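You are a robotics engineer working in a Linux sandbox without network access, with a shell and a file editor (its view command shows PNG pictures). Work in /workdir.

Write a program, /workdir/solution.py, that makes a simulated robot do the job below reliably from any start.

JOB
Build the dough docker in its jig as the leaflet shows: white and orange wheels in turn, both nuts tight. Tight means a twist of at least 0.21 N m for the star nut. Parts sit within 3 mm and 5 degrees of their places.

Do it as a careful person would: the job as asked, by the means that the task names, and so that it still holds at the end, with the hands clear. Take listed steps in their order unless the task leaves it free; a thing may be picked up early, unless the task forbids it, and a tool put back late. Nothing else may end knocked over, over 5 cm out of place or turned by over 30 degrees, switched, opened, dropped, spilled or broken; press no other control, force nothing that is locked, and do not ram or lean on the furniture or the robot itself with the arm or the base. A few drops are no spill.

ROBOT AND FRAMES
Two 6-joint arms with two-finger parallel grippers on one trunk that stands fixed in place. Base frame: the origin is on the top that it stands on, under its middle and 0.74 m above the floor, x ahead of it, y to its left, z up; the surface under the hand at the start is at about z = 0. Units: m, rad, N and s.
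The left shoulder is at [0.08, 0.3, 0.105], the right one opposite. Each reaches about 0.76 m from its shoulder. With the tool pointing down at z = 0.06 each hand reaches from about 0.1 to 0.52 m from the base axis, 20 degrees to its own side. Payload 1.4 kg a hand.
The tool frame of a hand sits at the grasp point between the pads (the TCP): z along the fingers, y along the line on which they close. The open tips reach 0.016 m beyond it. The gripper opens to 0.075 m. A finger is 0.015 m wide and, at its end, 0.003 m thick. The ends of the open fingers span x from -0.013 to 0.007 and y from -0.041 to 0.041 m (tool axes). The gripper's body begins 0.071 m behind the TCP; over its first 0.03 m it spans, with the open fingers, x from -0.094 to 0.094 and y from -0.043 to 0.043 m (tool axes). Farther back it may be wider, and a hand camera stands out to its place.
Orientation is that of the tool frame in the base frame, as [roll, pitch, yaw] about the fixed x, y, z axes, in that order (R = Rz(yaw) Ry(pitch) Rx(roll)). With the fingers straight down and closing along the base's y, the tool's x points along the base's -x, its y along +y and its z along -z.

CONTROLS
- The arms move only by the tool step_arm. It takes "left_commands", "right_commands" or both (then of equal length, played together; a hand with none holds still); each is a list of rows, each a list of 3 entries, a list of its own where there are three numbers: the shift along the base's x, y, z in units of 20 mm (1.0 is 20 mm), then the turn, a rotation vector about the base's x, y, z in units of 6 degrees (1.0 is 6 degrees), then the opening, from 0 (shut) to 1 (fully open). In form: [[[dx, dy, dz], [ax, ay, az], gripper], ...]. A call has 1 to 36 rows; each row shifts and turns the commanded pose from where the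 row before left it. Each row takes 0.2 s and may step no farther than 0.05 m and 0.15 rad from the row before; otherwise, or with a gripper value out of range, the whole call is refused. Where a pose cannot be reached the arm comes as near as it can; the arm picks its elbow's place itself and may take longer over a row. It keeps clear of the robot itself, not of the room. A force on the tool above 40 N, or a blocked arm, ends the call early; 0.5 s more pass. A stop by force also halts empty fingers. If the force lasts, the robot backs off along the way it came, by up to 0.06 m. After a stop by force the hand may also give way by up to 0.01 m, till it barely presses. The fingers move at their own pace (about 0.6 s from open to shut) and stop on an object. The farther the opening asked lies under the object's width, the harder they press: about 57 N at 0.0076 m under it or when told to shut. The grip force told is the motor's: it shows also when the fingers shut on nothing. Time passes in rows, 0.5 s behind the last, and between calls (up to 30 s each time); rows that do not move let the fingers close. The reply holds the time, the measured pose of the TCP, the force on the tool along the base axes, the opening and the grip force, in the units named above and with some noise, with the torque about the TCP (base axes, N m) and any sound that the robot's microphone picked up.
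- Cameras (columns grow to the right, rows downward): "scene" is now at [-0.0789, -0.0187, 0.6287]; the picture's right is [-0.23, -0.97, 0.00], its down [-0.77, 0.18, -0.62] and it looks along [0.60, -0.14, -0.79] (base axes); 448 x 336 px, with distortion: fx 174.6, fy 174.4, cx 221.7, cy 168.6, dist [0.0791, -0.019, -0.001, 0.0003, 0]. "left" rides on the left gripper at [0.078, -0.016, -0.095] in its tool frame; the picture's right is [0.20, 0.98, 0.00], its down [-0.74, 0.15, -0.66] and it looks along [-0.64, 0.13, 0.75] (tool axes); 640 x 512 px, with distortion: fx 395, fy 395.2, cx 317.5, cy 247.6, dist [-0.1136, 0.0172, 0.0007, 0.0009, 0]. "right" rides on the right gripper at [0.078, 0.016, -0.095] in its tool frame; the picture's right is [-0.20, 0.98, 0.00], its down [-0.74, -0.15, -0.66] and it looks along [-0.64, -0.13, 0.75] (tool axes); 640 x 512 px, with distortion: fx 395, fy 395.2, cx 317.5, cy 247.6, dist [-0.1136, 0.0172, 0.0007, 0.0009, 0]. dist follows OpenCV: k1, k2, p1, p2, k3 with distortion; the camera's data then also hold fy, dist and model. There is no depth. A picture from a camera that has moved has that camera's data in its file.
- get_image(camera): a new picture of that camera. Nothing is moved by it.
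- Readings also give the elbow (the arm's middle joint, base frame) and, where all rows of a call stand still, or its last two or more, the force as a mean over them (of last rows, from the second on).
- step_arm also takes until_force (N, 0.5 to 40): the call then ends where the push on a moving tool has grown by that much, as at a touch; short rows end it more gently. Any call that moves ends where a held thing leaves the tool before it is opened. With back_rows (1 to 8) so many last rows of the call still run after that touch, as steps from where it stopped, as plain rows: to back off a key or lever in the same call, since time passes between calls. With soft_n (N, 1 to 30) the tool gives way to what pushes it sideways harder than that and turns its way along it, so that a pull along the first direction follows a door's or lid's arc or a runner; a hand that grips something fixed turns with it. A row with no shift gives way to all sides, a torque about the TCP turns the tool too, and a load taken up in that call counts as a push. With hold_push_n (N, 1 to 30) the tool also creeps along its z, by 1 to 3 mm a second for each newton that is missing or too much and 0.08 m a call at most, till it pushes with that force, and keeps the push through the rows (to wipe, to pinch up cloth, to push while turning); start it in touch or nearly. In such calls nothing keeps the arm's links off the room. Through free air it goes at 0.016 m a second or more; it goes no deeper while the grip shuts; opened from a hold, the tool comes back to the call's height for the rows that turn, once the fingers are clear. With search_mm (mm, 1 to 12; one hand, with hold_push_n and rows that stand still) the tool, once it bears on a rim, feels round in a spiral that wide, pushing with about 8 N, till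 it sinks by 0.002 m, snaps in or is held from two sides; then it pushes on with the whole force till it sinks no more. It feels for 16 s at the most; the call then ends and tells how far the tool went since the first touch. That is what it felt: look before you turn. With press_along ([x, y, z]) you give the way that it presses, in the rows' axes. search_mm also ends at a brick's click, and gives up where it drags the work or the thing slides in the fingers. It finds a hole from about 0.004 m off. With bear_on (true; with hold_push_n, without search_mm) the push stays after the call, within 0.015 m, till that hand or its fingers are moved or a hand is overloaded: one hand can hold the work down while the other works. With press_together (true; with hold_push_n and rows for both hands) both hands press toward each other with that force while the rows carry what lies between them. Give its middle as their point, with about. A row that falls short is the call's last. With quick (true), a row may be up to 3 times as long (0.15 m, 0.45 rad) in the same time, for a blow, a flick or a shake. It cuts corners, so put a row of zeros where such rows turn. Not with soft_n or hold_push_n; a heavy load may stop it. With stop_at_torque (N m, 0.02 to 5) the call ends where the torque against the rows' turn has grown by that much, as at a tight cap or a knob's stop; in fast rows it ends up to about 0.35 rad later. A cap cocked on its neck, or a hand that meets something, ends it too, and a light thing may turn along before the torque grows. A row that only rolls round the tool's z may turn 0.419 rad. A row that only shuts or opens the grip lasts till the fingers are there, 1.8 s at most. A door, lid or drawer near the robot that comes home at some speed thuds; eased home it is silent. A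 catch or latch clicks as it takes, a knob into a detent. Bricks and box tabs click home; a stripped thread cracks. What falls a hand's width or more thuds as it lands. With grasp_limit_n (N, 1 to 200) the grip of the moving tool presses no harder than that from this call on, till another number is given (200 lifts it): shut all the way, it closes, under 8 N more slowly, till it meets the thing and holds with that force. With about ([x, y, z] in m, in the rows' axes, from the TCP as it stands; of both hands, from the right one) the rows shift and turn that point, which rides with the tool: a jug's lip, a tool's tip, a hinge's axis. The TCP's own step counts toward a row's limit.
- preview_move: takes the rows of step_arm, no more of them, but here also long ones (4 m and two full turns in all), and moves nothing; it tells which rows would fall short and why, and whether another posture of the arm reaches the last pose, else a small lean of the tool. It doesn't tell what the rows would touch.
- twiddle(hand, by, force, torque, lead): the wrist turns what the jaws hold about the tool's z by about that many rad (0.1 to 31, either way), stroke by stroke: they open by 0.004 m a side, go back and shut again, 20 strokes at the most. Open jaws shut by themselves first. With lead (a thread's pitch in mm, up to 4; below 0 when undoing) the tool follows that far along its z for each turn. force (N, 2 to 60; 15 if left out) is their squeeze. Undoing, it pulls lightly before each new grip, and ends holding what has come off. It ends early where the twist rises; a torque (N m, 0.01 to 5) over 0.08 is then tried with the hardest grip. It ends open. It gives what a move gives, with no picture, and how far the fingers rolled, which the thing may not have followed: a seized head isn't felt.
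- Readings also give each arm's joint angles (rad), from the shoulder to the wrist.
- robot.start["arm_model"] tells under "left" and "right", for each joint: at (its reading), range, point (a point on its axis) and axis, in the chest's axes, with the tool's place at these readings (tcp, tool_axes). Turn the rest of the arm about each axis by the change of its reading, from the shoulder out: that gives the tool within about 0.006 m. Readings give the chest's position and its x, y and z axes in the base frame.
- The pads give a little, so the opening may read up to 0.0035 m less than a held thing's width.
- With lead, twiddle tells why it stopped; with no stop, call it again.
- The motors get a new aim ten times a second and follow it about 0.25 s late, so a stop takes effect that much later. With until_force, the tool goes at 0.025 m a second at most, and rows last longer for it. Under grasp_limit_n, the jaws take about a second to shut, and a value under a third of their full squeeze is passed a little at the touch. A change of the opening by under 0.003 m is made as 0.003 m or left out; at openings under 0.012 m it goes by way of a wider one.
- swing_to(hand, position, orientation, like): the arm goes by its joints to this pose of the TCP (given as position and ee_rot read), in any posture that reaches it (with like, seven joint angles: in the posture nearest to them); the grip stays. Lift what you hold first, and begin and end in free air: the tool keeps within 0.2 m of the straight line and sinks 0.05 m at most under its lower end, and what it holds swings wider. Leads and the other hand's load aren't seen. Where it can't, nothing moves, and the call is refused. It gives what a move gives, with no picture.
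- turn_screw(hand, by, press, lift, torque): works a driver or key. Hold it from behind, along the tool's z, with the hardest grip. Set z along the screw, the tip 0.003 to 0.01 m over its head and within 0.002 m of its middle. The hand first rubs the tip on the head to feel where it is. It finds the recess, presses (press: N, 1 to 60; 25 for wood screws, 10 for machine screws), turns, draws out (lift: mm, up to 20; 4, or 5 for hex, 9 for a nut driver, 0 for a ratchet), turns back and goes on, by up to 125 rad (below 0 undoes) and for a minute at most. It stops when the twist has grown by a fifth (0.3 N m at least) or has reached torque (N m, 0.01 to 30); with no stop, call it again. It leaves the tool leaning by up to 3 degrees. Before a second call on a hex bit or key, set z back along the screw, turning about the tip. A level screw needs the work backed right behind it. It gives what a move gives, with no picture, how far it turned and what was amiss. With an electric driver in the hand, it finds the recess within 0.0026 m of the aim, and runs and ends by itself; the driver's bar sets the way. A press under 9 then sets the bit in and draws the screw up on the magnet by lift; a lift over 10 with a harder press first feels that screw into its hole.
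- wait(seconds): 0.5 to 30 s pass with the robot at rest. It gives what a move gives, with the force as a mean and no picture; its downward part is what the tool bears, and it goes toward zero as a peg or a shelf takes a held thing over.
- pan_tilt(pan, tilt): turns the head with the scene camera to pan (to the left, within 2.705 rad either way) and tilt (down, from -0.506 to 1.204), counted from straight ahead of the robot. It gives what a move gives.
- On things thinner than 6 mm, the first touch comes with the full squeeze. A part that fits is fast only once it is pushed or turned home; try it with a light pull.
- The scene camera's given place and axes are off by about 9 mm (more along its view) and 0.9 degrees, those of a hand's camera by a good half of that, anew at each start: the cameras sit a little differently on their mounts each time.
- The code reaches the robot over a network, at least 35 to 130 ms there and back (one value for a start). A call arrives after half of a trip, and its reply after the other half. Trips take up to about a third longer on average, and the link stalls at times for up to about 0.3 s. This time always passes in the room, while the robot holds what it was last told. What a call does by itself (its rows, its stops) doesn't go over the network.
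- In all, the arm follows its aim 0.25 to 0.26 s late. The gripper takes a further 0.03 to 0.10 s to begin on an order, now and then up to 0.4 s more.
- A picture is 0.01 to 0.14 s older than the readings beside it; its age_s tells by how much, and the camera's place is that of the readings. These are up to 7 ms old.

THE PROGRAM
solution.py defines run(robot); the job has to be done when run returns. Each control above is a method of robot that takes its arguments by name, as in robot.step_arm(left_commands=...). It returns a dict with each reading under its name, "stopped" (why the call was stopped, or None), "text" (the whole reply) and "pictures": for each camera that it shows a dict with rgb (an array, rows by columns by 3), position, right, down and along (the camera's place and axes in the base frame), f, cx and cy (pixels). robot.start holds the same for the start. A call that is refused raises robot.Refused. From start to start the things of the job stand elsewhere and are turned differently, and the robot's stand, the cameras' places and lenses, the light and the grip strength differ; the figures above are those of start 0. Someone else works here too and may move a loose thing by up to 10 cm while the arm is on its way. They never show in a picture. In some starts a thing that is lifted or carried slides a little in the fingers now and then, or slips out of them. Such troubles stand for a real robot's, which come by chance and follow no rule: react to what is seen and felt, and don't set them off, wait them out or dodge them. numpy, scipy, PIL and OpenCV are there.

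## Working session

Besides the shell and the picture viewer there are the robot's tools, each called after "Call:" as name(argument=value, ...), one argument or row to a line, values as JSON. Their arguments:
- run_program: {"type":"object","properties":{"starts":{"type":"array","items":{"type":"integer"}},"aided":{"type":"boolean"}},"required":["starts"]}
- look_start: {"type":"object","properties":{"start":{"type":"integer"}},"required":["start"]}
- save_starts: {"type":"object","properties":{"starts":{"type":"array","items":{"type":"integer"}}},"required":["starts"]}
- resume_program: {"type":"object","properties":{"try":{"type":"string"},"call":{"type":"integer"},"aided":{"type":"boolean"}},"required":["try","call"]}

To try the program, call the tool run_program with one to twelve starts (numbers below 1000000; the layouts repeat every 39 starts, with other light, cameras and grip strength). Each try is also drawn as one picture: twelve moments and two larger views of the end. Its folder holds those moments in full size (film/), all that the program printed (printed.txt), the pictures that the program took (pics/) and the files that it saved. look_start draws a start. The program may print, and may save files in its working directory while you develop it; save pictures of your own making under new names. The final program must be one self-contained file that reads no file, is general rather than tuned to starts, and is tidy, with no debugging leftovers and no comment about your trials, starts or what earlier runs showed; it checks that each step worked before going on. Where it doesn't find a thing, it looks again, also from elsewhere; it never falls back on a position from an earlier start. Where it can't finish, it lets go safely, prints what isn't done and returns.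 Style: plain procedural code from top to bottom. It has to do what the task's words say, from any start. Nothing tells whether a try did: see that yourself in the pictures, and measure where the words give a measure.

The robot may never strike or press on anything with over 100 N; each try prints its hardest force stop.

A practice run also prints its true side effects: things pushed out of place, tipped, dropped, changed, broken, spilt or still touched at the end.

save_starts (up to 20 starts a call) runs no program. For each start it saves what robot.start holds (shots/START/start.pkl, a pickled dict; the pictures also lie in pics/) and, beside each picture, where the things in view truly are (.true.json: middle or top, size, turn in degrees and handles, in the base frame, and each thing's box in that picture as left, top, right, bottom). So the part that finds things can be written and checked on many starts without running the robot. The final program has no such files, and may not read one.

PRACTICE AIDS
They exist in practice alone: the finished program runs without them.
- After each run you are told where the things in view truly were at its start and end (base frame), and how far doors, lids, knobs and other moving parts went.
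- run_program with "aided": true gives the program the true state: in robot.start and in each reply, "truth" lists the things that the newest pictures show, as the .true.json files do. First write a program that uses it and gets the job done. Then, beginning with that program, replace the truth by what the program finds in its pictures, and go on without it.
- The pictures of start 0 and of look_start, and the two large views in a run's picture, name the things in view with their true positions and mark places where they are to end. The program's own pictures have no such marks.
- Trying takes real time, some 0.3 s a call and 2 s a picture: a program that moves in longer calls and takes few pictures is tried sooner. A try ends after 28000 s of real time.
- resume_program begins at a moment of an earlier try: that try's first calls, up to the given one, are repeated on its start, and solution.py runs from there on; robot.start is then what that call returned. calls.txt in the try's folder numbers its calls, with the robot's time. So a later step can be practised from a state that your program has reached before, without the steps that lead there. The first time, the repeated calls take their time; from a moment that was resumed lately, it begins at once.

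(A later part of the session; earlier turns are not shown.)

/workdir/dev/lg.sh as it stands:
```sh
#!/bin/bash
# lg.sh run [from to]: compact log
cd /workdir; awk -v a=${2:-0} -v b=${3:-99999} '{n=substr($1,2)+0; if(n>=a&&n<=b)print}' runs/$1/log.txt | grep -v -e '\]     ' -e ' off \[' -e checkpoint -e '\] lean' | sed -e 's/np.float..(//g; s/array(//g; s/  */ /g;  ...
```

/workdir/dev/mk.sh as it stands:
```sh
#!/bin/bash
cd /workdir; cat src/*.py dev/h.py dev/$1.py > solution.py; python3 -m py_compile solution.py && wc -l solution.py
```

```bash
cd /workdir && rm -rf runs/old7 runs/00* runs/01* runs/02[0-7]* && cat src/g_tray.py && dev/mk.sh x_all
```

```text
# ---------------------------------------------------------------- finding parts that have fallen

SEEN_SIZES = {"bolt": 1000, "handle": 3900, "side arm": 1900, "wheel": 1100, "nut": 750}  # mm2


def fallen(thing):
    """Whether a thing lies or leans instead of standing."""
    return thing["pose"][2, 2] < 0.985


def cover_best(clues, kind, spot):
    """The pose near a spot at which a part lies best within its colour in all views, from ever finer random trials."""
    random, skin = np.random.default_rng(0), SHAPES[kind]["skin"]
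    points = thinned(skin, 0.007) - skin.mean(0)
    azimuth, lean, spin = random.normal([0, np.pi / 2 * (kind in LONG), 0], [9, 0.2 if kind in LONG else 0.4, 9], (1500, 3)).T
    poses = pose(spot + random.normal(0, 0.008, (1500, 3)), turn(Z, azimuth) @ turn(X, lean) @ turn(Z, spin))
    for size in np.geomspace(1, 0.08, 10):
        placed = apply(poses, points)
        cost = -1000 * np.minimum(placed[..., 2].min(1), 0)
        for view, misses in clues:
            u, v = np.clip(to_pixels(view, placed.reshape(-1, 3)).round(), 0, [639, 511]).astype(int).T
            cost += misses[v, u].reshape(len(poses), -1).mean(1)
        best = poses[cost.argsort()[:15]]
        steps = random.normal(0, size, (375, 6)) * random.random((375, 1)) * (np.arange(375) > 0)[:, None]
        poses = np.repeat(best, 25, axis=0) @ pose(0.012 * steps[:, :3], rotmat(0.25 * steps[:, 3:]))
    return best[0] @ pose(-skin.mean(0))


def fit_in_views(views, part, where):
    """The pose near a guess at which a part's edges fit several views best, and how well they fit."""
    model = SHAPES[part["kind"]]
    axes = effect_of_nudge(np.eye(4), pose(model["middle"]))
    doubt = axes @ np.diag([0.0007] * 3 + [0.005] * 3) ** 2 @ axes.T
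    for size in (1, 1, 0.6, 0.4, 0.2):
        spread = size * axes * [0.003, 0.003, 0.003, 0.1, 0.1, 0.3]
        fits = [refine(view, model, where, where, spread, in_the_way(view, [part]), 2 + 4 * size) for view in views]
        normal, pull = np.linalg.inv(spread @ spread.T), np.zeros(6)
        for fit in filter(None, fits):
            covariance = np.linalg.inv(fit["information"] + np.eye(6))
            weight = fit["score"] ** 2 * np.linalg.inv(covariance + doubt)
            normal, pull = normal + weight, pull + weight @ (difference(where, fit["pose"]) + covariance @ fit["pull"])
        where = nudged(where, np.linalg.solve(normal, pull))
    return np.mean([fit["score"] if fit else 0 for fit in fits]), where


def rested(part, where):
    """A pose, raised or lowered a little so that the part just touches what lies under it."""
    poses = raised(where, np.arange(-0.004, 0.0041, 0.0005))
    points = apply(poses, SHAPES[part["kind"]]["skin"])
    clear = np.minimum(points[..., 2], room_at(points, placed_things([part]))).min(1) > -0.0004
    return poses[clear.argmax()] if clear.any() and not clear[0] else where


def pose_near(clues, part, spot):
    """How well a part fits near a spot, and its pose there."""
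    kind, model = part["kind"], SHAPES[part["kind"]]
    guess = cover_best(clues, kind, spot)
    views = [view for view, _ in clues]
    views.sort(key=lambda view: -unhidden(view, model, guess, model["skin"], in_the_way(view, [part])).sum())
    guesses = spun(guess, np.arange(3 if GRIPS[kind]["turns"] > 2 else 1) * 2 * np.pi / 3 / GRIPS[kind]["turns"])
    if kind == "bolt":
        guesses = np.vstack([guesses, guesses @ pose(BOLT_TIP, turn(X, np.pi))])
    return max((fit_in_views(views[:4], part, guess) for guess in guesses), key=lambda option: option[0])


def shown_share(views, part, where):
    """How much of a part at this pose has its colour, in the views that show most of it."""
    model = SHAPES[part["kind"]]
    shares = []
    for view in views:
        fingers = [(solid, view["tool"] @ place) for solid, place in gripper(view["width"])]
        if unhidden(view, model, where, model["skin"], fingers).mean() > 0.25:
            shares.append(colour_share(view, model, where, part["colour"] or "white", fingers))
    return np.percentile(shares, 75) if shares else 0


def find_fallen(views, part):
    """Looks for a part that lies anyhow among the job's things. True if it finds it."""
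    kind, clues, spots = part["kind"], [], []
    for view in views:
        known = [placed for placed in in_the_way(view, [part, "jig"]) if placed[0] is not SHAPES["rack"]]
        covered = cv2.dilate(silhouette(view, known), np.ones((7, 7))) > 0
        covered[[0, -1]] = covered[:, [0, -1]] = True
        mask = cv2.medianBlur(colour_map(view, part["colour"] or "white"), 3) * ~covered
        clues.append((view, np.where(covered, 2, np.minimum(cv2.distanceTransform(np.uint8(mask == 0), cv2.DIST_L2, 3), 15))))
        spots += blobs(view, mask, 0.015, 0.35 * SEEN_SIZES[kind], 2.2 * SEEN_SIZES[kind])
    area = area_between(WORLD["places"] + [BASE[hand] for hand in WORLD["hands"]], 10)
    spots, options = [spot for spot in spots if area[cell_of(spot)]], []
    for _ in range(6):
        group = max(([other for other in spots if np.linalg.norm(other - spot) < 0.03] for spot in spots), key=len, default=[])
        if len(group) < 2:
            break
        spot = np.median(group, axis=0)
        spots = [other for other in spots if np.linalg.norm(other - spot) > 0.035]
        options.append(pose_near([clue for clue in clues if in_picture(to_pixels(clue[0], spot[None]))[0]], part, spot))
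        print("  fallen?", kind, spot, len(group), round(options[-1][0], 2), [round(shown_share(some, part, options[-1][1]), 2) for some in (views, WORLD["first views"])])  # DEV
    options = [(score, where) for score, where in options if score > 0.4 and (kind not in LONG or abs(where[2, 2]) < 0.7)
               and shown_share(views, part, where) > 0.35 + shown_share(WORLD["first views"], part, where)]
    if options:
        part["pose"] = rested(part, max(options, key=lambda option: option[0])[1])
        print("  lies at", apply(part["pose"], SHAPES[kind]["middle"]) * 1000, part["pose"][:3, 2])  # DEV
        part.pop("slot", None)
        WORLD["things"][:] = [thing for thing in WORLD["things"] if thing is not part] + [part]
    return bool(options)


def find_strays(views):
    """Looks for all parts that are missing or may have left their places. True if it finds them all."""
    strays = [part for part in IN_RACK if "handled" in part and "seat" not in part]
    strays += [{"kind": kind, "colour": colour} for kind, colour in KINDS for _ in range(missing(kind, colour))]
    return all([find_fallen(views, part) for part in strays])
2345 solution.py
```

Call:
run_program(
  starts=[180,235,240,243,246,249,251,254,257,260,263,264],
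  aided=true,
)

```text
start 180: the program ran to its end; ended at 5031 s after 2374 calls; force stops 0; side effects: none; picture: runs/037_start180/film.png
truly, at the start (base frame, m): long bolt middle [0.274, -0.164, 0.083], turned -85.0 degrees; side arm middle [0.329, -0.306, 0.004], turned 24.0 degrees; long bolt middle [0.319, -0.16, 0.083], turned -85.0 degrees; side arm middle [0.475, -0.125, 0.004], turned 48.0 degrees; pin wheel middle [0.24, 0.128, 0.011], turned 80.0 degrees; pin wheel middle [0.078, 0.102, 0.011], turned 5.0 degrees; pin wheel middle [0.38, 0.267, 0.011], turned 29.0 degrees; pin wheel middle [0.428, 0.138, 0.011], turned -60.0 degrees; pin wheel middle [0.164, 0.132, 0.011], turned -89.0 degrees; docker handle middle [0.431, -0.152, 0.078], turned -86.0 degrees; star nut middle [0.066, -0.137, 0.008], turned -84.0 degrees; star nut middle [0.202, -0.014, 0.008], turned 25.0 degrees; hopper middle [0.39, -0.415, 0.023], turned -90.0 degrees; bolt rack middle [0.334, -0.159, 0.035], turned -85.0 degrees; burr housing middle [0.27, -0.4, 0.019], turned -90.0 degrees; bridge middle [0.48, -0.485, 0.005], turned -90.0 degrees
truly, at the end (base frame, m): long bolt middle [0.307, 0.028, 0.085], turned -90.0 degrees; side arm middle [0.342, 0.03, 0.023], turned -2.0 degrees; long bolt middle [0.371, 0.027, 0.086], turned -93.0 degrees; side arm middle [0.327, 0.023, 0.143], turned -4.0 degrees; pin wheel middle [0.307, 0.028, 0.083], turned 29.0 degrees; pin wheel middle [0.304, 0.027, 0.105], turned -115.0 degrees; pin wheel middle [0.312, 0.029, 0.039], turned -43.0 degrees; pin wheel middle [0.31, 0.028, 0.061], turned -150.0 degrees; pin wheel middle [0.302, 0.026, 0.127], turned -7.0 degrees; docker handle middle [0.427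, 0.03, 0.082], turned -88.0 degrees; star nut middle [0.298, 0.025, 0.161], turned 95.0 degrees; star nut middle [0.373, 0.025, 0.154], turned -171.0 degrees; burr housing middle [0.27, -0.401, 0.019], turned -89.0 degrees; flour bin middle [0.276, -0.505, 0.023], turned -90.0 degrees; hopper middle [0.39, -0.415, 0.023], turned -90.0 degrees; thumb nut middle [0.38, -0.52, 0.007], turned -90.0 degrees
left 2
calls 2374 sim 5031 real 5701 cpu 461 MB 485

start 235: the program ran to its end; ended at 2646 s after 1318 calls; force stops 0; side effects: none; picture: runs/037_start235/film.png
truly, at the start (base frame, m): long bolt middle [0.265, -0.205, 0.083], turned -90.0 degrees; side arm middle [0.234, 0.02, 0.004], turned -61.0 degrees; long bolt middle [0.31, -0.205, 0.083], turned -90.0 degrees; side arm middle [0.267, -0.081, 0.004], turned 28.0 degrees; pin wheel middle [0.164, 0.191, 0.011], turned -109.0 degrees; pin wheel middle [0.421, 0.327, 0.011], turned 100.0 degrees; pin wheel middle [0.366, 0.154, 0.011], turned 117.0 degrees; pin wheel middle [0.458, 0.19, 0.011], turned 4.0 degrees; docker handle middle [0.422, -0.205, 0.078], turned -90.0 degrees; star nut middle [0.454, -0.084, 0.008], turned 141.0 degrees; star nut middle [0.524, -0.291, 0.008], turned 97.0 degrees; hopper middle [0.39, -0.415, 0.023], turned -90.0 degrees; bolt rack middle [0.325, -0.205, 0.035], turned -90.0 degrees; burr housing middle [0.27, -0.4, 0.019], turned -90.0 degrees; bridge middle [0.48, -0.485, 0.005], turned -90.0 degrees; thumb nut middle [0.38, -0.52, 0.007], turned -90.0 degrees
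truly, at the end (base frame, m): long bolt middle [0.315, 0.03, 0.085], turned -94.0 degrees; side arm middle [0.342, 0.03, 0.022], turned 0.0 degrees; long bolt middle [0.37, 0.029, 0.085], turned -93.0 degrees; side arm middle [0.343, 0.029, 0.141], turned 0.0 degrees; pin wheel middle [0.315, 0.029, 0.125], turned 143.0 degrees; pin wheel middle [0.315, 0.03, 0.103], turned -106.0 degrees; pin wheel middle [0.315, 0.03, 0.037], turned 36.0 degrees; pin wheel middle [0.315, 0.03, 0.059], turned 72.0 degrees; pin wheel middle [0.315, 0.03, 0.081], turned -33.0 degrees; docker handle middle [0.427, 0.03, 0.082], turned -89.0 degrees; star nut middle [0.314, 0.029, 0.153], turned -161.0 degrees; star nut middle [0.37, 0.029, 0.154], turned 19.0 degrees; burr housing middle [0.27, -0.4, 0.019], turned -90.0 degrees; flour bin middle [0.276, -0.505, 0.023], turned -90.0 degrees; hopper middle [0.39, -0.415, 0.023], turned -90.0 degrees; thumb nut middle [0.38, -0.52, 0.007], turned -90.0 degrees
left 0
calls 1318 sim 2646 real 3737 cpu 163 MB 439

start 240: the program ran to its end; ended at 1890 s after 881 calls; force stops 0; side effects: none; picture: runs/037_start240/film.png
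truly, at the start (base frame, m): long bolt middle [0.21, 0.066, 0.083], turned -80.0 degrees; side arm middle [0.358, 0.248, 0.004], turned -2.0 degrees; long bolt middle [0.254, 0.074, 0.083], turned -80.0 degrees; side arm middle [0.406, 0.419, 0.004], turned -2.0 degrees; pin wheel middle [0.181, 0.581, 0.011], turned 66.0 degrees; pin wheel middle [0.259, 0.192, 0.011], turned -112.0 degrees; pin wheel middle [0.427, 0.5, 0.011], turned -23.0 degrees; pin wheel middle [0.243, 0.454, 0.011], turned 128.0 degrees; pin wheel middle [0.336, 0.621, 0.011], turned 169.0 degrees; star nut middle [0.348, 0.496, 0.008], turned 171.0 degrees; star nut middle [0.432, 0.157, 0.008], turned -63.0 degrees; thumb nut middle [0.38, -0.22, 0.007], turned -90.0 degrees; bridge middle [0.48, -0.185, 0.005], turned -90.0 degrees; flour bin middle [0.276, -0.205, 0.023], turned -90.0 degrees; dough docker leaflet middle [0.59, 0.371, 0.133], turned -86.0 degrees; hopper middle [0.39, -0.115, 0.023], turned -90.0 degrees
truly, at the end (base frame, m): long bolt middle [0.37, 0.331, 0.085], turned -3.0 degrees; side arm middle [0.342, 0.331, 0.141], turned 1.0 degrees; long bolt middle [0.314, 0.331, 0.085], turned -93.0 degrees; side arm middle [0.343, 0.33, 0.022], turned 0.0 degrees; pin wheel middle [0.315, 0.331, 0.037], turned -37.0 degrees; pin wheel middle [0.315, 0.331, 0.103], turned -148.0 degrees; pin wheel middle [0.314, 0.331, 0.125], turned -38.0 degrees; pin wheel middle [0.315, 0.331, 0.059], turned 148.0 degrees; pin wheel middle [0.315, 0.331, 0.081], turned 106.0 degrees; docker handle middle [0.426, 0.331, 0.082], turned -90.0 degrees; star nut middle [0.37, 0.331, 0.154], turned -56.0 degrees; star nut middle [0.314, 0.331, 0.153], turned 30.0 degrees; ring burr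 middle [0.318, -0.56, 0.012], turned -90.0 degrees; spindle middle [0.415, -0.622, 0.081], turned -90.0 degrees; spindle holder middle [0.415, -0.622, 0.015], turned -90.0 degrees; dough docker leaflet middle [0.59, 0.371, 0.133], turned -86.0 degrees
left 0
calls 881 sim 1890 real 2675 cpu 120 MB 361

start 243: the program ran to its end; ended at 1858 s after 913 calls; force stops 0; side effects: none; picture: runs/037_start243/film.png
truly, at the start (base frame, m): long bolt middle [0.246, 0.08, 0.083], turned -82.0 degrees; side arm middle [0.38, 0.216, 0.004], turned -157.0 degrees; long bolt middle [0.291, 0.086, 0.083], turned -82.0 degrees; side arm middle [0.168, 0.183, 0.004], turned 9.0 degrees; pin wheel middle [0.179, 0.586, 0.011], turned 38.0 degrees; pin wheel middle [0.184, 0.315, 0.011], turned 77.0 degrees; pin wheel middle [0.446, 0.624, 0.011], turned -84.0 degrees; pin wheel middle [0.325, 0.446, 0.011], turned 96.0 degrees; pin wheel middle [0.445, 0.464, 0.011], turned 138.0 degrees; docker handle middle [0.402, 0.101, 0.078], turned -82.0 degrees; star nut middle [0.162, 0.041, 0.008], turned -62.0 degrees; star nut middle [0.435, 0.014, 0.008], turned 149.0 degrees; thumb nut middle [0.38, -0.22, 0.007], turned -90.0 degrees; bridge middle [0.48, -0.185, 0.005], turned -90.0 degrees; flour bin middle [0.276, -0.205, 0.023], turned -90.0 degrees; hopper middle [0.39, -0.115, 0.023], turned -90.0 degrees
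truly, at the end (base frame, m): long bolt middle [0.37, 0.33, 0.085], turned -3.0 degrees; side arm middle [0.343, 0.33, 0.022], turned 180.0 degrees; long bolt middle [0.314, 0.33, 0.085], turned -93.0 degrees; side arm middle [0.342, 0.331, 0.141], turned 1.0 degrees; pin wheel middle [0.315, 0.331, 0.037], turned -75.0 degrees; pin wheel middle [0.315, 0.33, 0.103], turned 142.0 degrees; pin wheel middle [0.314, 0.33, 0.125], turned -110.0 degrees; pin wheel middle [0.315, 0.33, 0.059], turned 105.0 degrees; pin wheel middle [0.315, 0.33, 0.081], turned 141.0 degrees; docker handle middle [0.426, 0.331, 0.082], turned -90.0 degrees; star nut middle [0.37, 0.33, 0.154], turned -114.0 degrees; star nut middle [0.314, 0.33, 0.153], turned -31.0 degrees; ring burr middle [0.318, -0.56, 0.012], turned -90.0 degrees; spindle middle [0.415, -0.622, 0.081], turned -90.0 degrees; flour bin middle [0.276, -0.205, 0.023], turned -90.0 degrees; thumb nut middle [0.38, -0.22, 0.007], turned -90.0 degrees
left 0
calls 913 sim 1858 real 2961 cpu 117 MB 363

start 246: the program ran to its end; ended at 1889 s after 893 calls; force stops 0; side effects: none; picture: runs/037_start246/film.png
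truly, at the start (base frame, m): long bolt middle [0.177, 0.167, 0.083], turned -99.0 degrees; side arm middle [0.394, 0.234, 0.004], turned 108.0 degrees; long bolt middle [0.221, 0.16, 0.083], turned -99.0 degrees; side arm middle [0.461, 0.21, 0.004], turned 100.0 degrees; pin wheel middle [0.212, 0.279, 0.011], turned -80.0 degrees; pin wheel middle [0.251, 0.639, 0.011], turned 139.0 degrees; pin wheel middle [0.123, 0.438, 0.011], turned -106.0 degrees; pin wheel middle [0.296, 0.474, 0.011], turned -37.0 degrees; pin wheel middle [0.437, 0.526, 0.011], turned 36.0 degrees; docker handle middle [0.332, 0.142, 0.078], turned -99.0 degrees; star nut middle [0.438, 0.435, 0.008], turned 23.0 degrees; star nut middle [0.237, 0.071, 0.008], turned 34.0 degrees; thumb nut middle [0.38, -0.22, 0.007], turned -90.0 degrees; bridge middle [0.48, -0.185, 0.005], turned -90.0 degrees; flour bin middle [0.276, -0.205, 0.023], turned -90.0 degrees; hopper middle [0.39, -0.115, 0.023], turned -90.0 degrees
truly, at the end (base frame, m): long bolt middle [0.315, 0.33, 0.085], turned -3.0 degrees; side arm middle [0.342, 0.329, 0.141], turned -180.0 degrees; long bolt middle [0.37, 0.33, 0.085], turned -93.0 degrees; side arm middle [0.342, 0.33, 0.022], turned -180.0 degrees; pin wheel middle [0.314, 0.33, 0.125], turned 1.0 degrees; pin wheel middle [0.315, 0.33, 0.103], turned 73.0 degrees; pin wheel middle [0.315, 0.33, 0.081], turned 108.0 degrees; pin wheel middle [0.315, 0.33, 0.059], turned -36.0 degrees; pin wheel middle [0.315, 0.33, 0.037], turned -35.0 degrees; docker handle middle [0.426, 0.33, 0.082], turned -90.0 degrees; star nut middle [0.314, 0.33, 0.153], turned 13.0 degrees; star nut middle [0.37, 0.33, 0.154], turned 20.0 degrees; ring burr middle [0.318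, -0.56, 0.012], turned -90.0 degrees; spindle middle [0.415, -0.622, 0.081], turned -90.0 degrees; flour bin middle [0.276, -0.205, 0.023], turned -90.0 degrees; bolt rack middle [0.236, 0.157, 0.035], turned -99.0 degrees
left 0
calls 893 sim 1888 real 2962 cpu 145 MB 387

start 249: the program ran to its end; ended at 1822 s after 854 calls; force stops 0; side effects: none; picture: runs/037_start249/film.png
truly, at the start (base frame, m): long bolt middle [0.179, 0.218, 0.083], turned -116.0 degrees; side arm middle [0.382, 0.22, 0.004], turned -4.0 degrees; long bolt middle [0.22, 0.198, 0.083], turned -116.0 degrees; side arm middle [0.49, 0.405, 0.004], turned 108.0 degrees; pin wheel middle [0.184, 0.44, 0.011], turned 161.0 degrees; pin wheel middle [0.133, 0.597, 0.011], turned 92.0 degrees; pin wheel middle [0.444, 0.552, 0.011], turned -42.0 degrees; pin wheel middle [0.328, 0.437, 0.011], turned 114.0 degrees; pin wheel middle [0.344, 0.594, 0.011], turned -108.0 degrees; docker handle middle [0.32, 0.149, 0.078], turned -116.0 degrees; star nut middle [0.5, 0.231, 0.008], turned -164.0 degrees; star nut middle [0.276, 0.076, 0.008], turned -180.0 degrees; thumb nut middle [0.38, -0.22, 0.007], turned -90.0 degrees; bridge middle [0.48, -0.185, 0.005], turned -90.0 degrees; flour bin middle [0.276, -0.205, 0.023], turned -90.0 degrees; hopper middle [0.39, -0.115, 0.023], turned -90.0 degrees
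truly, at the end (base frame, m): long bolt middle [0.315, 0.33, 0.085], turned -93.0 degrees; side arm middle [0.342, 0.33, 0.022], turned 0.0 degrees; long bolt middle [0.37, 0.33, 0.085], turned -93.0 degrees; side arm middle [0.342, 0.33, 0.141], turned 1.0 degrees; pin wheel middle [0.315, 0.33, 0.081], turned 69.0 degrees; pin wheel middle [0.315, 0.33, 0.059], turned -7.0 degrees; pin wheel middle [0.314, 0.331, 0.125], turned -110.0 degrees; pin wheel middle [0.315, 0.33, 0.103], turned 142.0 degrees; pin wheel middle [0.315, 0.33, 0.037], turned -148.0 degrees; docker handle middle [0.426, 0.33, 0.082], turned -91.0 degrees; star nut middle [0.314, 0.33, 0.153], turned -161.0 degrees; star nut middle [0.37, 0.33, 0.154], turned 141.0 degrees; ring burr middle [0.318, -0.56, 0.012], turned -90.0 degrees; spindle middle [0.415, -0.622, 0.081], turned -90.0 degrees; flour bin middle [0.276, -0.205, 0.023], turned -90.0 degrees; bolt rack middle [0.233, 0.192, 0.035], turned -116.0 degrees
left 0
calls 854 sim 1822 real 2606 cpu 111 MB 349

start 251: the program ran to its end; ended at 1914 s after 933 calls; force stops 0; side effects: none; picture: runs/037_start251/film.png
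truly, at the start (base frame, m): long bolt middle [0.247, 0.068, 0.083], turned -79.0 degrees; side arm middle [0.215, 0.232, 0.004], turned 168.0 degrees; long bolt middle [0.292, 0.077, 0.083], turned -79.0 degrees; side arm middle [0.534, 0.023, 0.004], turned -2.0 degrees; pin wheel middle [0.243, 0.455, 0.011], turned 21.0 degrees; pin wheel middle [0.34, 0.471, 0.011], turned -97.0 degrees; pin wheel middle [0.373, 0.598, 0.011], turned 108.0 degrees; pin wheel middle [0.405, 0.206, 0.011], turned 28.0 degrees; pin wheel middle [0.434, 0.51, 0.011], turned -27.0 degrees; docker handle middle [0.402, 0.098, 0.078], turned -79.0 degrees; star nut middle [0.488, 0.217, 0.008], turned -116.0 degrees; star nut middle [0.296, 0.22, 0.008], turned -73.0 degrees; thumb nut middle [0.38, -0.22, 0.007], turned -90.0 degrees; bridge middle [0.48, -0.185, 0.005], turned -90.0 degrees; hopper middle [0.39, -0.115, 0.023], turned -90.0 degrees; grain mill leaflet middle [0.634, -0.35, 0.133], turned -90.0 degrees
truly, at the end (base frame, m): long bolt middle [0.37, 0.33, 0.085], turned -3.0 degrees; side arm middle [0.343, 0.33, 0.022], turned 179.0 degrees; long bolt middle [0.314, 0.33, 0.085], turned -93.0 degrees; side arm middle [0.342, 0.33, 0.141], turned 1.0 degrees; pin wheel middle [0.315, 0.33, 0.081], turned -38.0 degrees; pin wheel middle [0.315, 0.33, 0.059], turned -110.0 degrees; pin wheel middle [0.314, 0.33, 0.125], turned 35.0 degrees; pin wheel middle [0.315, 0.33, 0.103], turned 35.0 degrees; pin wheel middle [0.315, 0.33, 0.037], turned -74.0 degrees; docker handle middle [0.426, 0.33, 0.082], turned -90.0 degrees; star nut middle [0.314, 0.33, 0.153], turned -40.0 degrees; star nut middle [0.37, 0.33, 0.154], turned 64.0 degrees; ring burr middle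 [0.318, -0.56, 0.012], turned -90.0 degrees; spindle middle [0.415, -0.622, 0.081], turned -90.0 degrees; spindle holder middle [0.415, -0.622, 0.015], turned -90.0 degrees; burr housing middle [0.27, -0.1, 0.019], turned -90.0 degrees
left 0
calls 933 sim 1914 real 3021 cpu 135 MB 316

start 254: the program ran to its end; ended at 2065 s after 1040 calls; force stops 0; side effects: none; picture: runs/037_start254/film.png
truly, at the start (base frame, m): long bolt middle [0.196, 0.117, 0.083], turned -97.0 degrees; side arm middle [0.204, 0.234, 0.004], turned 37.0 degrees; long bolt middle [0.24, 0.111, 0.083], turned -97.0 degrees; pin wheel middle [0.309, 0.466, 0.011], turned 79.0 degrees; pin wheel middle [0.269, 0.589, 0.011], turned -111.0 degrees; pin wheel middle [0.449, 0.536, 0.011], turned -14.0 degrees; pin wheel middle [0.163, 0.459, 0.011], turned 5.0 degrees; pin wheel middle [0.439, 0.439, 0.011], turned 145.0 degrees; docker handle middle [0.351, 0.097, 0.078], turned -97.0 degrees; star nut middle [0.485, 0.15, 0.008], turned 92.0 degrees; star nut middle [0.194, 0.026, 0.008], turned 71.0 degrees; thumb nut middle [0.38, -0.22, 0.007], turned -90.0 degrees; bridge middle [0.48, -0.185, 0.005], turned -90.0 degrees; flour bin middle [0.276, -0.205, 0.023], turned -90.0 degrees; hopper middle [0.39, -0.115, 0.023], turned -90.0 degrees; grain mill leaflet middle [0.634, -0.35, 0.133], turned -90.0 degrees
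truly, at the end (base frame, m): long bolt middle [0.315, 0.33, 0.085], turned -4.0 degrees; side arm middle [0.342, 0.33, 0.022], turned 1.0 degrees; long bolt middle [0.37, 0.33, 0.085], turned -93.0 degrees; side arm middle [0.343, 0.33, 0.141], turned 1.0 degrees; pin wheel middle [0.315, 0.33, 0.037], turned 71.0 degrees; pin wheel middle [0.315, 0.33, 0.059], turned 179.0 degrees; pin wheel middle [0.315, 0.33, 0.125], turned -37.0 degrees; pin wheel middle [0.315, 0.33, 0.103], turned -109.0 degrees; pin wheel middle [0.315, 0.33, 0.081], turned 144.0 degrees; docker handle middle [0.426, 0.331, 0.082], turned -90.0 degrees; star nut middle [0.314, 0.33, 0.153], turned 128.0 degrees; star nut middle [0.37, 0.33, 0.154], turned 82.0 degrees; ring burr middle [0.318, -0.56, 0.012], turned -90.0 degrees; spindle middle [0.415, -0.622, 0.081], turned -90.0 degrees; flour bin middle [0.276, -0.205, 0.023], turned -90.0 degrees; thumb nut middle [0.38, -0.22, 0.007], turned -90.0 degrees
left 0
calls 1040 sim 2065 real 3434 cpu 113 MB 329

start 257: the program ran to its end; ended at 1781 s after 862 calls; force stops 0; side effects: none; picture: runs/037_start257/film.png
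truly, at the start (base frame, m): long bolt middle [0.26, 0.098, 0.083], turned -90.0 degrees; side arm middle [0.406, -0.011, 0.004], turned 160.0 degrees; long bolt middle [0.305, 0.098, 0.083], turned -90.0 degrees; side arm middle [0.348, 0.192, 0.004], turned -145.0 degrees; pin wheel middle [0.415, 0.544, 0.011], turned -151.0 degrees; pin wheel middle [0.085, 0.473, 0.011], turned -134.0 degrees; pin wheel middle [0.26, 0.648, 0.011], turned 90.0 degrees; pin wheel middle [0.315, 0.552, 0.011], turned -97.0 degrees; pin wheel middle [0.482, 0.428, 0.011], turned 84.0 degrees; docker handle middle [0.417, 0.099, 0.078], turned -90.0 degrees; star nut middle [0.24, 0.42, 0.008], turned -117.0 degrees; star nut middle [0.193, 0.278, 0.008], turned -36.0 degrees; thumb nut middle [0.38, -0.22, 0.007], turned -90.0 degrees; bridge middle [0.48, -0.185, 0.005], turned -90.0 degrees; hopper middle [0.39, -0.115, 0.023], turned -90.0 degrees; grain mill leaflet middle [0.634, -0.35, 0.133], turned -90.0 degrees
truly, at the end (base frame, m): long bolt middle [0.315, 0.33, 0.085], turned -93.0 degrees; side arm middle [0.342, 0.33, 0.141], turned -179.0 degrees; long bolt middle [0.37, 0.33, 0.085], turned -93.0 degrees; side arm middle [0.343, 0.329, 0.022], turned -180.0 degrees; pin wheel middle [0.315, 0.33, 0.081], turned -179.0 degrees; pin wheel middle [0.315, 0.33, 0.103], turned 71.0 degrees; pin wheel middle [0.315, 0.33, 0.037], turned -1.0 degrees; pin wheel middle [0.315, 0.33, 0.059], turned -147.0 degrees; pin wheel middle [0.315, 0.33, 0.125], turned 107.0 degrees; docker handle middle [0.426, 0.33, 0.082], turned -90.0 degrees; star nut middle [0.37, 0.33, 0.154], turned 81.0 degrees; star nut middle [0.314, 0.33, 0.153], turned -47.0 degrees; ring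 burr middle [0.318, -0.56, 0.012], turned -90.0 degrees; spindle middle [0.415, -0.622, 0.081], turned -90.0 degrees; spindle holder middle [0.415, -0.622, 0.015], turned -90.0 degrees; bolt rack middle [0.32, 0.099, 0.035], turned -90.0 degrees
left 0
calls 862 sim 1781 real 2934 cpu 118 MB 340

start 260: the program ran to its end; ended at 2488 s after 1200 calls; force stops 0; side effects: none; picture: runs/037_start260/film.png
truly, at the start (base frame, m): long bolt middle [0.235, -0.189, 0.083], turned -80.0 degrees; side arm middle [0.453, 0.119, 0.004], turned 173.0 degrees; long bolt middle [0.279, -0.181, 0.083], turned -80.0 degrees; side arm middle [0.26, -0.074, 0.004], turned 115.0 degrees; pin wheel middle [0.362, 0.189, 0.011], turned -16.0 degrees; pin wheel middle [0.198, 0.023, 0.011], turned 149.0 degrees; pin wheel middle [0.273, 0.303, 0.011], turned 19.0 degrees; pin wheel middle [0.274, 0.203, 0.011], turned 111.0 degrees; pin wheel middle [0.442, -0.079, 0.011], turned 136.0 degrees; docker handle middle [0.39, -0.163, 0.078], turned -81.0 degrees; star nut middle [0.128, -0.075, 0.008], turned 133.0 degrees; star nut middle [0.372, -0.28, 0.008], turned 55.0 degrees; hopper middle [0.39, -0.415, 0.023], turned -90.0 degrees; bolt rack middle [0.294, -0.179, 0.035], turned -80.0 degrees; bridge middle [0.48, -0.485, 0.005], turned -90.0 degrees; dough docker leaflet middle [0.621, 0.102, 0.133], turned -90.0 degrees
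truly, at the end (base frame, m): long bolt middle [0.315, 0.03, 0.085], turned -94.0 degrees; side arm middle [0.343, 0.03, 0.022], turned 179.0 degrees; long bolt middle [0.37, 0.03, 0.085], turned -93.0 degrees; side arm middle [0.343, 0.029, 0.141], turned 180.0 degrees; pin wheel middle [0.315, 0.03, 0.037], turned -73.0 degrees; pin wheel middle [0.315, 0.03, 0.059], turned 143.0 degrees; pin wheel middle [0.315, 0.03, 0.081], turned -73.0 degrees; pin wheel middle [0.315, 0.03, 0.103], turned 108.0 degrees; pin wheel middle [0.315, 0.03, 0.125], turned 180.0 degrees; docker handle middle [0.427, 0.03, 0.082], turned -89.0 degrees; star nut middle [0.37, 0.029, 0.154], turned 82.0 degrees; star nut middle [0.314, 0.03, 0.153], turned 134.0 degrees; burr housing middle [0.27, -0.4, 0.019], turned -90.0 degrees; flour bin middle [0.276, -0.505, 0.023], turned -90.0 degrees; hopper middle [0.39, -0.415, 0.023], turned -90.0 degrees; thumb nut middle [0.38, -0.52, 0.007], turned -90.0 degrees
left 0
calls 1200 sim 2488 real 3544 cpu 156 MB 379

start 263: the program ran to its end; ended at 1819 s after 860 calls; force stops 0; side effects: none; picture: runs/037_start263/film.png
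truly, at the start (base frame, m): long bolt middle [0.272, 0.081, 0.083], turned -92.0 degrees; side arm middle [0.157, 0.265, 0.004], turned -112.0 degrees; long bolt middle [0.317, 0.079, 0.083], turned -92.0 degrees; side arm middle [0.283, 0.198, 0.004], turned 76.0 degrees; pin wheel middle [0.289, 0.47, 0.011], turned -81.0 degrees; pin wheel middle [0.248, 0.608, 0.011], turned -97.0 degrees; pin wheel middle [0.417, 0.559, 0.011], turned 113.0 degrees; pin wheel middle [0.165, 0.381, 0.011], turned -76.0 degrees; pin wheel middle [0.401, 0.455, 0.011], turned 3.0 degrees; docker handle middle [0.429, 0.076, 0.078], turned -92.0 degrees; star nut middle [0.496, 0.279, 0.008], turned -169.0 degrees; star nut middle [0.368, 0.2, 0.008], turned 66.0 degrees; thumb nut middle [0.38, -0.22, 0.007], turned -90.0 degrees; bridge middle [0.48, -0.185, 0.005], turned -90.0 degrees; flour bin middle [0.276, -0.205, 0.023], turned -90.0 degrees; hopper middle [0.39, -0.115, 0.023], turned -90.0 degrees
truly, at the end (base frame, m): long bolt middle [0.315, 0.33, 0.085], turned -3.0 degrees; side arm middle [0.342, 0.33, 0.022], turned 180.0 degrees; long bolt middle [0.37, 0.33, 0.085], turned -93.0 degrees; side arm middle [0.342, 0.33, 0.141], turned 0.0 degrees; pin wheel middle [0.315, 0.33, 0.081], turned -74.0 degrees; pin wheel middle [0.315, 0.33, 0.059], turned 180.0 degrees; pin wheel middle [0.315, 0.33, 0.125], turned 70.0 degrees; pin wheel middle [0.315, 0.33, 0.103], turned -37.0 degrees; pin wheel middle [0.315, 0.33, 0.037], turned 0.0 degrees; docker handle middle [0.426, 0.331, 0.082], turned -90.0 degrees; star nut middle [0.314, 0.33, 0.153], turned -167.0 degrees; star nut middle [0.37, 0.33, 0.154], turned -38.0 degrees; ring burr middle [0.318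, -0.56, 0.012], turned -90.0 degrees; spindle middle [0.415, -0.622, 0.081], turned -90.0 degrees; flour bin middle [0.276, -0.205, 0.023], turned -90.0 degrees; thumb nut middle [0.38, -0.22, 0.007], turned -90.0 degrees
left 0
calls 860 sim 1819 real 2683 cpu 124 MB 352

start 264: the program ran to its end; ended at 2003 s after 926 calls; force stops 0; side effects: none; picture: runs/037_start264/film.png
truly, at the start (base frame, m): long bolt middle [0.222, -0.161, 0.083], turned -101.0 degrees; side arm middle [0.342, -0.309, 0.004], turned 11.0 degrees; long bolt middle [0.266, -0.169, 0.083], turned -101.0 degrees; side arm middle [0.279, -0.081, 0.004], turned 12.0 degrees; pin wheel middle [0.316, 0.242, 0.011], turned -73.0 degrees; pin wheel middle [0.311, 0.321, 0.011], turned -180.0 degrees; pin wheel middle [0.424, 0.172, 0.011], turned -76.0 degrees; pin wheel middle [0.527, 0.299, 0.011], turned 105.0 degrees; pin wheel middle [0.163, 0.071, 0.011], turned 1.0 degrees; docker handle middle [0.376, -0.191, 0.078], turned -101.0 degrees; star nut middle [0.414, -0.132, 0.008], turned -4.0 degrees; star nut middle [0.404, -0.071, 0.008], turned -161.0 degrees; hopper middle [0.39, -0.415, 0.023], turned -90.0 degrees; burr housing middle [0.27, -0.4, 0.019], turned -90.0 degrees; bolt rack middle [0.281, -0.172, 0.035], turned -101.0 degrees; bridge middle [0.48, -0.485, 0.005], turned -90.0 degrees
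truly, at the end (base frame, m): long bolt middle [0.315, 0.03, 0.085], turned -93.0 degrees; side arm middle [0.343, 0.03, 0.141], turned 1.0 degrees; long bolt middle [0.37, 0.03, 0.085], turned -93.0 degrees; side arm middle [0.343, 0.029, 0.022], turned 0.0 degrees; pin wheel middle [0.315, 0.03, 0.081], turned -75.0 degrees; pin wheel middle [0.315, 0.03, 0.059], turned 33.0 degrees; pin wheel middle [0.315, 0.03, 0.037], turned -108.0 degrees; pin wheel middle [0.315, 0.03, 0.103], turned -1.0 degrees; pin wheel middle [0.315, 0.03, 0.125], turned 71.0 degrees; docker handle middle [0.426, 0.031, 0.082], turned -90.0 degrees; star nut middle [0.314, 0.03, 0.153], turned 9.0 degrees; star nut middle [0.37, 0.03, 0.154], turned 83.0 degrees; burr housing middle [0.27, -0.4, 0.019], turned -90.0 degrees; flour bin middle [0.276, -0.505, 0.023], turned -90.0 degrees; hopper middle [0.39, -0.415, 0.023], turned -90.0 degrees; thumb nut middle [0.38, -0.52, 0.007], turned -90.0 degrees
left 0
calls 926 sim 2003 real 2925 cpu 133 MB 359
```

```bash
cd /workdir; for d in runs/037_*; do echo "== $d: $(grep -c STEP $d/log.txt) steps, $(grep -c 'look around' $d/log.txt) look-arounds, $(grep -c 'NO ROUTE' $d/log.txt) noroute, $(grep -c '!!' $d/log.txt) !!"; done; grep -n STEP runs/037_start180/log.txt | cut -c1-70
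```

```text
== runs/037_start180: 21 steps, 11 look-arounds, 0 noroute, 0 !!
== runs/037_start235: 13 steps, 1 look-arounds, 0 noroute, 0 !!
== runs/037_start240: 12 steps, 0 look-arounds, 0 noroute, 0 !!
== runs/037_start243: 12 steps, 0 look-arounds, 0 noroute, 0 !!
== runs/037_start246: 13 steps, 1 look-arounds, 0 noroute, 0 !!
== runs/037_start249: 13 steps, 1 look-arounds, 0 noroute, 0 !!
== runs/037_start251: 12 steps, 0 look-arounds, 0 noroute, 0 !!
== runs/037_start254: 12 steps, 0 look-arounds, 0 noroute, 0 !!
== runs/037_start257: 12 steps, 0 look-arounds, 0 noroute, 0 !!
== runs/037_start260: 13 steps, 1 look-arounds, 0 noroute, 0 !!
== runs/037_start263: 12 steps, 0 look-arounds, 0 noroute, 0 !!
== runs/037_start264: 12 steps, 0 look-arounds, 0 noroute, 0 !!
18:[154 420s] STEP bolt None 0 cost 0.9 right (np.float64(14.0), np.fl
33:[186 502s] STEP bolt None 0 cost 0.6 right (np.float64(44.0), np.fl
50:[219 576s] STEP side arm blue 0 cost 17.3 right (np.float64(-0.0), 
69:[274 685s] STEP wheel white 0 cost 2.7 left (np.float64(-0.0), np.f
82:[314 765s] STEP wheel orange 0 cost 1.4 left (np.float64(-0.0), np.
95:[350 846s] STEP wheel white 0 cost 0.7 left (np.float64(-37.0), np.
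108:[393 935s] STEP wheel orange 0 cost 0.6 right (np.float64(143.0), 
121:[432 1023s] STEP wheel white 0 cost 0.5 left (np.float64(-144.0), 
134:[468 1107s] STEP handle blue 0 cost 2.3 right (np.float64(89.0), n
147:[518 1219s] STEP side arm blue 0 cost 1.3 right (np.float64(-0.0),
155:[603 1399s] STEP side arm blue 1 cost 2.7 right (np.float64(-0.0),
245:[842 1779s] STEP nut black 0 cost 2.3 right (np.float64(89.0), np.
309:[1113 2294s] STEP nut black 0 cost 1.2 right (np.float64(150.0), n
338:[1464 3049s] STEP nut black 1 cost inf None None
343:[1555 3244s] STEP nut black 2 cost 2.1 right (np.float64(-91.0), n
349:[1652 3454s] STEP nut black 3 cost 3.1 right (np.float64(-91.0), n
355:[1749 3663s] STEP nut black 4 cost 2.6 right (np.float64(-91.0), n
364:[1918 4026s] STEP nut black 5 cost 2.7 right (np.float64(-91.0), n
378:[2087 4400s] STEP nut black 6 cost inf None None
383:[2178 4597s] STEP nut black 7 cost 9.2 right (np.float64(-31.0), n
389:[2276 4815s] STEP nut black 8 cost 5.5 left (np.float64(-91.0), np
```

```bash
cd /workdir && W=135 dev/lg.sh 037_start180 518 860; for r in 235 246 249 260; do echo == $r; grep -B3 'look around' runs/037_start$r/log.txt | sed -e 's/np.float..(//g; s/array(//g; s/  */ /g' | cut -c1-120; done
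```

```text
[518] tip 3 0.00 2 [0.55 -0.67 -0.2]
[518] STEP side arm blue 0 cost 1.3 right (-0.0), 29.0))
[522] located side arm None
[522] look around
[594] found 13
[603] tip 2 0.00 2 [-0.06 0.02 -0.1]
[603] tip 2 0.00 2 [-0.2 -0.53 -0.16]
[603] STEP side arm blue 1 cost 2.7 right (-0.0), 29.0))
[610] located side arm (0.82, [0.6 , 1.32, -1.62, 0.03, -0.03, 0.67]))
[617] at grip [-0.73 -0.77 -0.06 0.23 -0.34 -0.03]
[620] wide 0.61 0.61 [0.15 -0.46 0.72 0.14 0.01 -0.59]
[620] in hand 0.61 0.61 [0.17 -0.48 0.71 0.11 0. -0.6]
[624] in hand 0.78 0.78 [0.1 -0.32 0.72 0.08 0.12 -0.24]
[626] in hand 0.82 0.82 [0.26 -0.35 0.67 0.09 0.13 -0.39]
[628] in hand 0.79 0.79 [0.36 -0.34 0.65 0.05 0.14 -0.29]
[628] tips (-0.0, -0.02) [1, 1] [0.29 -0.31 0.56 0.53 1.54 1.59]
[632] over [0.03 0.04 3.81] [0. 0. 0.] true -1.5 -0.0 z 0.2 lean 0
[634] pecked [-0.8 -0.22 -2.37] [-0.3 -2. 3.5 0. -0.01 0.02]
[636] entered [-0.73 0.06 -2.4] [-1. 0.5 4.8 0.02 -0.01 0.01]
[639] in hand 0.77 0.77 [0.12 -0.32 0.68 -0.02 0.15 -0.12]
[641] in hand 0.79 0.79 [0.25 -0.33 0.66 0.08 0.15 -0.22]
[643] in hand 0.79 0.79 [0.26 -0.21 0.68 0.09 0.15 -0.]
[643] tips (-0.0, -0.02) [1, 1] [-0.58 0.24 -0.06 -2.05 8.72 -0.15]
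[650] over [-0.27 0.35 3.55] [0. 0. 0.] true -2.6 1.0 z 0.9 lean 0
[652] pecked [-0.17 -0.65 -2.99] [-0.3 -1.7 4.3 0.01 -0.07 -0.02]
[654] entered [-0.43 0.01 -2.32] [0.7 0.8 6.4 0. -0.01 -0.01]
[657] in hand 0.76 0.76 [0.17 -0.21 0.68 0.11 0.14 0.11]
[659] in hand 0.85 0.85 [0.41 -0.24 0.62 0.18 0.17 -0.09]
[661] in hand 0.78 0.78 [0.35 -0.18 0.63 0.01 0.18 0.02]
[661] tips (-0.0, -0.02) [1, 1] [-0.31 -0.04 -0.03 -1.48 1.28 -0.2]
[670] over [-0.24 -0.27 2.75] [2. -0.01 0.] true -0.5 0.1 z -0.3 lean 0
[672] pecked [-1.8 -3.06 -8.02] [-0.4 -1.5 0.4 0.07 -0.05 -0.01]
[681] over [-0. -0.13 3.72] [0. 0. 0.] true -4.2 10.9 z 0.3 lean 0
[683] pecked [-0.71 -1.04 -2.64] [1.1 1.2 4.9 -0.07 -0.22 0.03]
[687] in hand 0.76 0.76 [0.12 -0.12 0.77 -0. 0.02 0.31]
[689] in hand 0.82 0.82 [0.17 -0.15 0.77 0.06 0.03 0.17]
[691] in hand 0.80 0.80 [0.24 -0.11 0.73 0.01 0.04 0.3]
[693] in hand 0.86 0.86 [0.35 -0.07 0.7 0.11 0.03 0.23]
[693] tips (0.02, 0.04) [1, 1] [-0.27 -0.41 -0.02 -1.99 0.24 -0.27]
[698] over [-0.32 -0.01 2.79] [2. -0.01 0.] true -0.6 0.1 z 0.6 lean 0
[700] pecked [-1.96 -3.41 -6.97] [0.8 -0.2 0.5 0.04 -0.06 -0.04]
[704] over [-0.33 -0.22 2.82] [0. 0. 0.] true -4.2 -0.2 z -0.4 lean 0
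[706] pecked [0.56 -0.38 -1.65] [-1. -0.9 2.1 0.03 -0.19 -0.04]
[709] in hand 0.79 0.79 [0.2 -0.17 0.75 0.06 -0.07 0.19]
[711] in hand 0.82 0.82 [0.29 -0.18 0.75 0. -0.04 0.18]
[713] in hand 0.77 0.77 [0.23 -0.1 0.76 0.15 -0.07 0.3]
[713] tips (-0.0, -0.02) [1, 1] [-0.13 0.34 -0.02 4.77 -0.32 0.72]
[718] over [0.05 0.02 2.85] [2. -0.02 0.] true -0.5 0.1 z -0.3 lean 0
[720] pecked [-1.53 -0.89 -5.09] [-0.3 0.2 0.8 0.01 -0.06 -0.05]
[723] over [0.34 -0.38 2.58] [2. -0.01 0.] true 3.8 -0.1 z -0.4 lean 0
[725] pecked [0.05 -0.07 0.09] [0.7 1.9 7.2 -0.02 -0.23 0.02]
[729] in hand 0.80 0.80 [0.25 -0.18 0.76 0.08 -0.04 0.16]
[731] in hand 0.81 0.81 [0.23 -0.16 0.76 0.03 -0.05 0.22]
[733] in hand 0.78 0.78 [0.27 -0.13 0.73 0. -0.02 0.27]
[733] tips (-0.0, -0.02) [1, 1] [0.22 -0.5 0.03 2.9 2.25 0.48]
[738] over [0.06 -0.33 2.97] [2. -0.02 0.] true 0.5 -0.7 z 0.1 lean 0
[740] pecked [-1.13 -0.92 -5.62] [0.6 -0.6 0.6 0.01 -0.06 -0.03]
[744] over [0.32 0.39 3.73] [-2. 0. 0.] true -2.2 3.0 z 0.9 lean 0
[746] pecked [0.06 -1.81 -2.61] [1. 1.7 5.8 -0.05 -0.2 0.02]
[748] entered [0.85 0.7 -2.77] [-0.6 -0.9 2.4 0.02 -0.24 -0.02]
[751] in hand 0.80 0.80 [0.21 -0.15 0.85 0.09 -0.2 0.16]
[753] in hand 0.80 0.80 [0.22 -0.15 0.84 -0. -0.21 0.13]
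[755] in hand 0.78 0.78 [0.25 -0.08 0.84 0.07 -0.21 0.31]
[755] tips (-0.0, -0.02) [1, 1] [0.11 0.22 0.01 1.7 0.05 0.27]
[758] over [-0.12 -0.49 2.15] [2. -0.02 0.] true -0.6 0.1 z 0.1 lean 0
[760] pecked [-2.11 -2.09 -7.34] [-0.2 -0.6 -0.5 0. -0.07 0.]
[764] over [-0.08 0.64 2.97] [0.02 2. 0.] true 0.7 4.7 z -0.1 lean 0
[766] pecked [-2.21 -0.91 -2.39] [0. -0.6 3.3 0.03 -0.18 -0.02]
[770] in hand 0.80 0.80 [0.24 -0.12 0.86 0.09 -0.27 0.28]
[772] in hand 0.80 0.80 [0.25 -0.15 0.87 0.08 -0.28 0.16]
[774] in hand 0.75 0.75 [0.21 -0.09 0.88 0.01 -0.24 0.29]
[774] tips (-0.0, -0.02) [1, 1] [-0.14 0.22 -0.02 0.89 1.61 0.15]
[778] over [-0.17 0.18 3.53] [2. -0.02 0.] true -0.6 1.1 z 0.7 lean 0
[780] pecked [-3.2 -2.24 -8.35] [-0.8 -0.6 1.4 0.06 -0.11 -0.02]
[783] over [-0.14 0.25 2.83] [-0.01 -2. 0.] true -1.2 -2.0 z 0.9 lean 0
[785] pecked [-2.13 -0.46 -1.58] [0. 0.4 4.1 0.03 -0.21 0.]
[788] in hand 0.81 0.81 [0.23 -0.13 0.87 0.06 -0.28 0.23]
[790] in hand 0.81 0.81 [0.41 -0.18 0.81 0.01 -0.32 0.07]
[792] in hand 0.80 0.80 [0.3 -0.1 0.85 -0.04 -0.25 0.23]
[792] tips (-0.0, -0.02) [1, 1] [-0.13 -0.11 -0.01 4.29 2.49 0.7]
[796] over [-0.38 -0.49 2.82] [2. -0. 0.] true -1.6 -0.9 z 0.0 lean 0
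[798] pecked [-1.63 -1.33 -5.99] [-0.2 -1.1 0.5 0.04 -0.06 -0.02]
[804] over [-0.02 -0.29 3.68] [4. -0.01 0.] true 7.8 1.8 z 0.6 lean 0
[806] pecked [-1.11 -0.79 -0.87] [-0.3 3. 7.5 -0.07 -0.23 0.04]
[810] in hand 0.80 0.80 [0.19 -0.1 0.91 0.06 -0.34 0.27]
[812] in hand 0.82 0.82 [0.25 -0.15 0.92 0.03 -0.41 0.14]
[814] in hand 0.76 0.76 [0.21 -0.11 0.92 -0.05 -0.38 0.32]
[814] tips (-0.0, -0.02) [1, 1] [0.45 0.51 0.04 -10.69 7.86 -1.34]
[817] over [-0.06 -0.37 4.21] [2. -0.02 0.] true 0.4 1.1 z 0.1 lean 0
[819] pecked [-2.12 -1.46 -6.27] [0.2 0.1 1.5 0.04 -0.07 -0.03]
[823] over [0.16 0.29 3.] [-4. 0.03 0.] true -21.3 7.8 z -0.3 lean 1
[825] pecked [-2.43 -2.51 -7.02] [-0.9 -1.6 0.2 0.05 -0.1 0.]
[827] down [-0.68 0.42 10.34 0.02 0.11 0.11] 0.00 [-1.9 -4.1 -2.4 0.04 -0.08 -0.04]
[832] inspect side arm (0.77, [-3.34, 3.27, -0.94, 0.72, -3.65, 3.71]))
[836] tip 2 0.00 2 [-3.79 -0.42 -0.13]
[842] tip 4 0.03 2 [14.99 -0.04 -0.04]
[842] STEP nut black 0 cost 2.3 right (89.0), 27.0))
[846] located nut (0.87, [-0.3 , 0.04, -0.01, 0.01, 0.02, 0.8]))
[851] at grip [-0.59 -1. 0.36 0.26 -0.13 -0.04]
[854] in hand 0.77 0.77 [0.03 -0.15 0.03 -0.13 0.08 1.26]
[858] in hand 0.75 0.75 [-0.01 -0.86 0.31 -0.07 0.26 2.92]
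[860] in hand 0.77 0.77 [-0.03 -0.77 0.27 0.05 0.2 2.41]
[860] tips (-0.0, 0.02) [1] [0.15 -0.02 0.24]
== 235
[427 835s] pecked [ 0.8 -0.62 -2.4 ] [-0.4 0.3 4.1 -0.02 -0.21 0. ]
[430 839s] entered [ 2. -0.16 -2.31] [ 0.8 2.4 4.7 -0.03 -0.19 0.04]
[434 847s] in hand 0.74 0.74 [ 0.09 0.1 0.24 -0. -0.54 0.22]
[438 854s] look around
== 246
[436 922s] move aside side arm [0.38 0.23] 1.2284202427879887 left [0.24 0.5 ]
[440 931s] located side arm None
[440 931s] STEP side arm blue 0 cost inf None None
[440 931s] look around
== 249
[143 321s] checkpoint
[143 321s] STEP side arm blue 0 cost 7.1 left (-0.0), 29.0))
[147 331s] located side arm None
[147 331s] look around
== 260
[552 1290s] checkpoint
[552 1290s] STEP nut black 0 cost 1.0 left (-150.0), 22.0))
[556 1299s] located nut None
[556 1299s] look around
```

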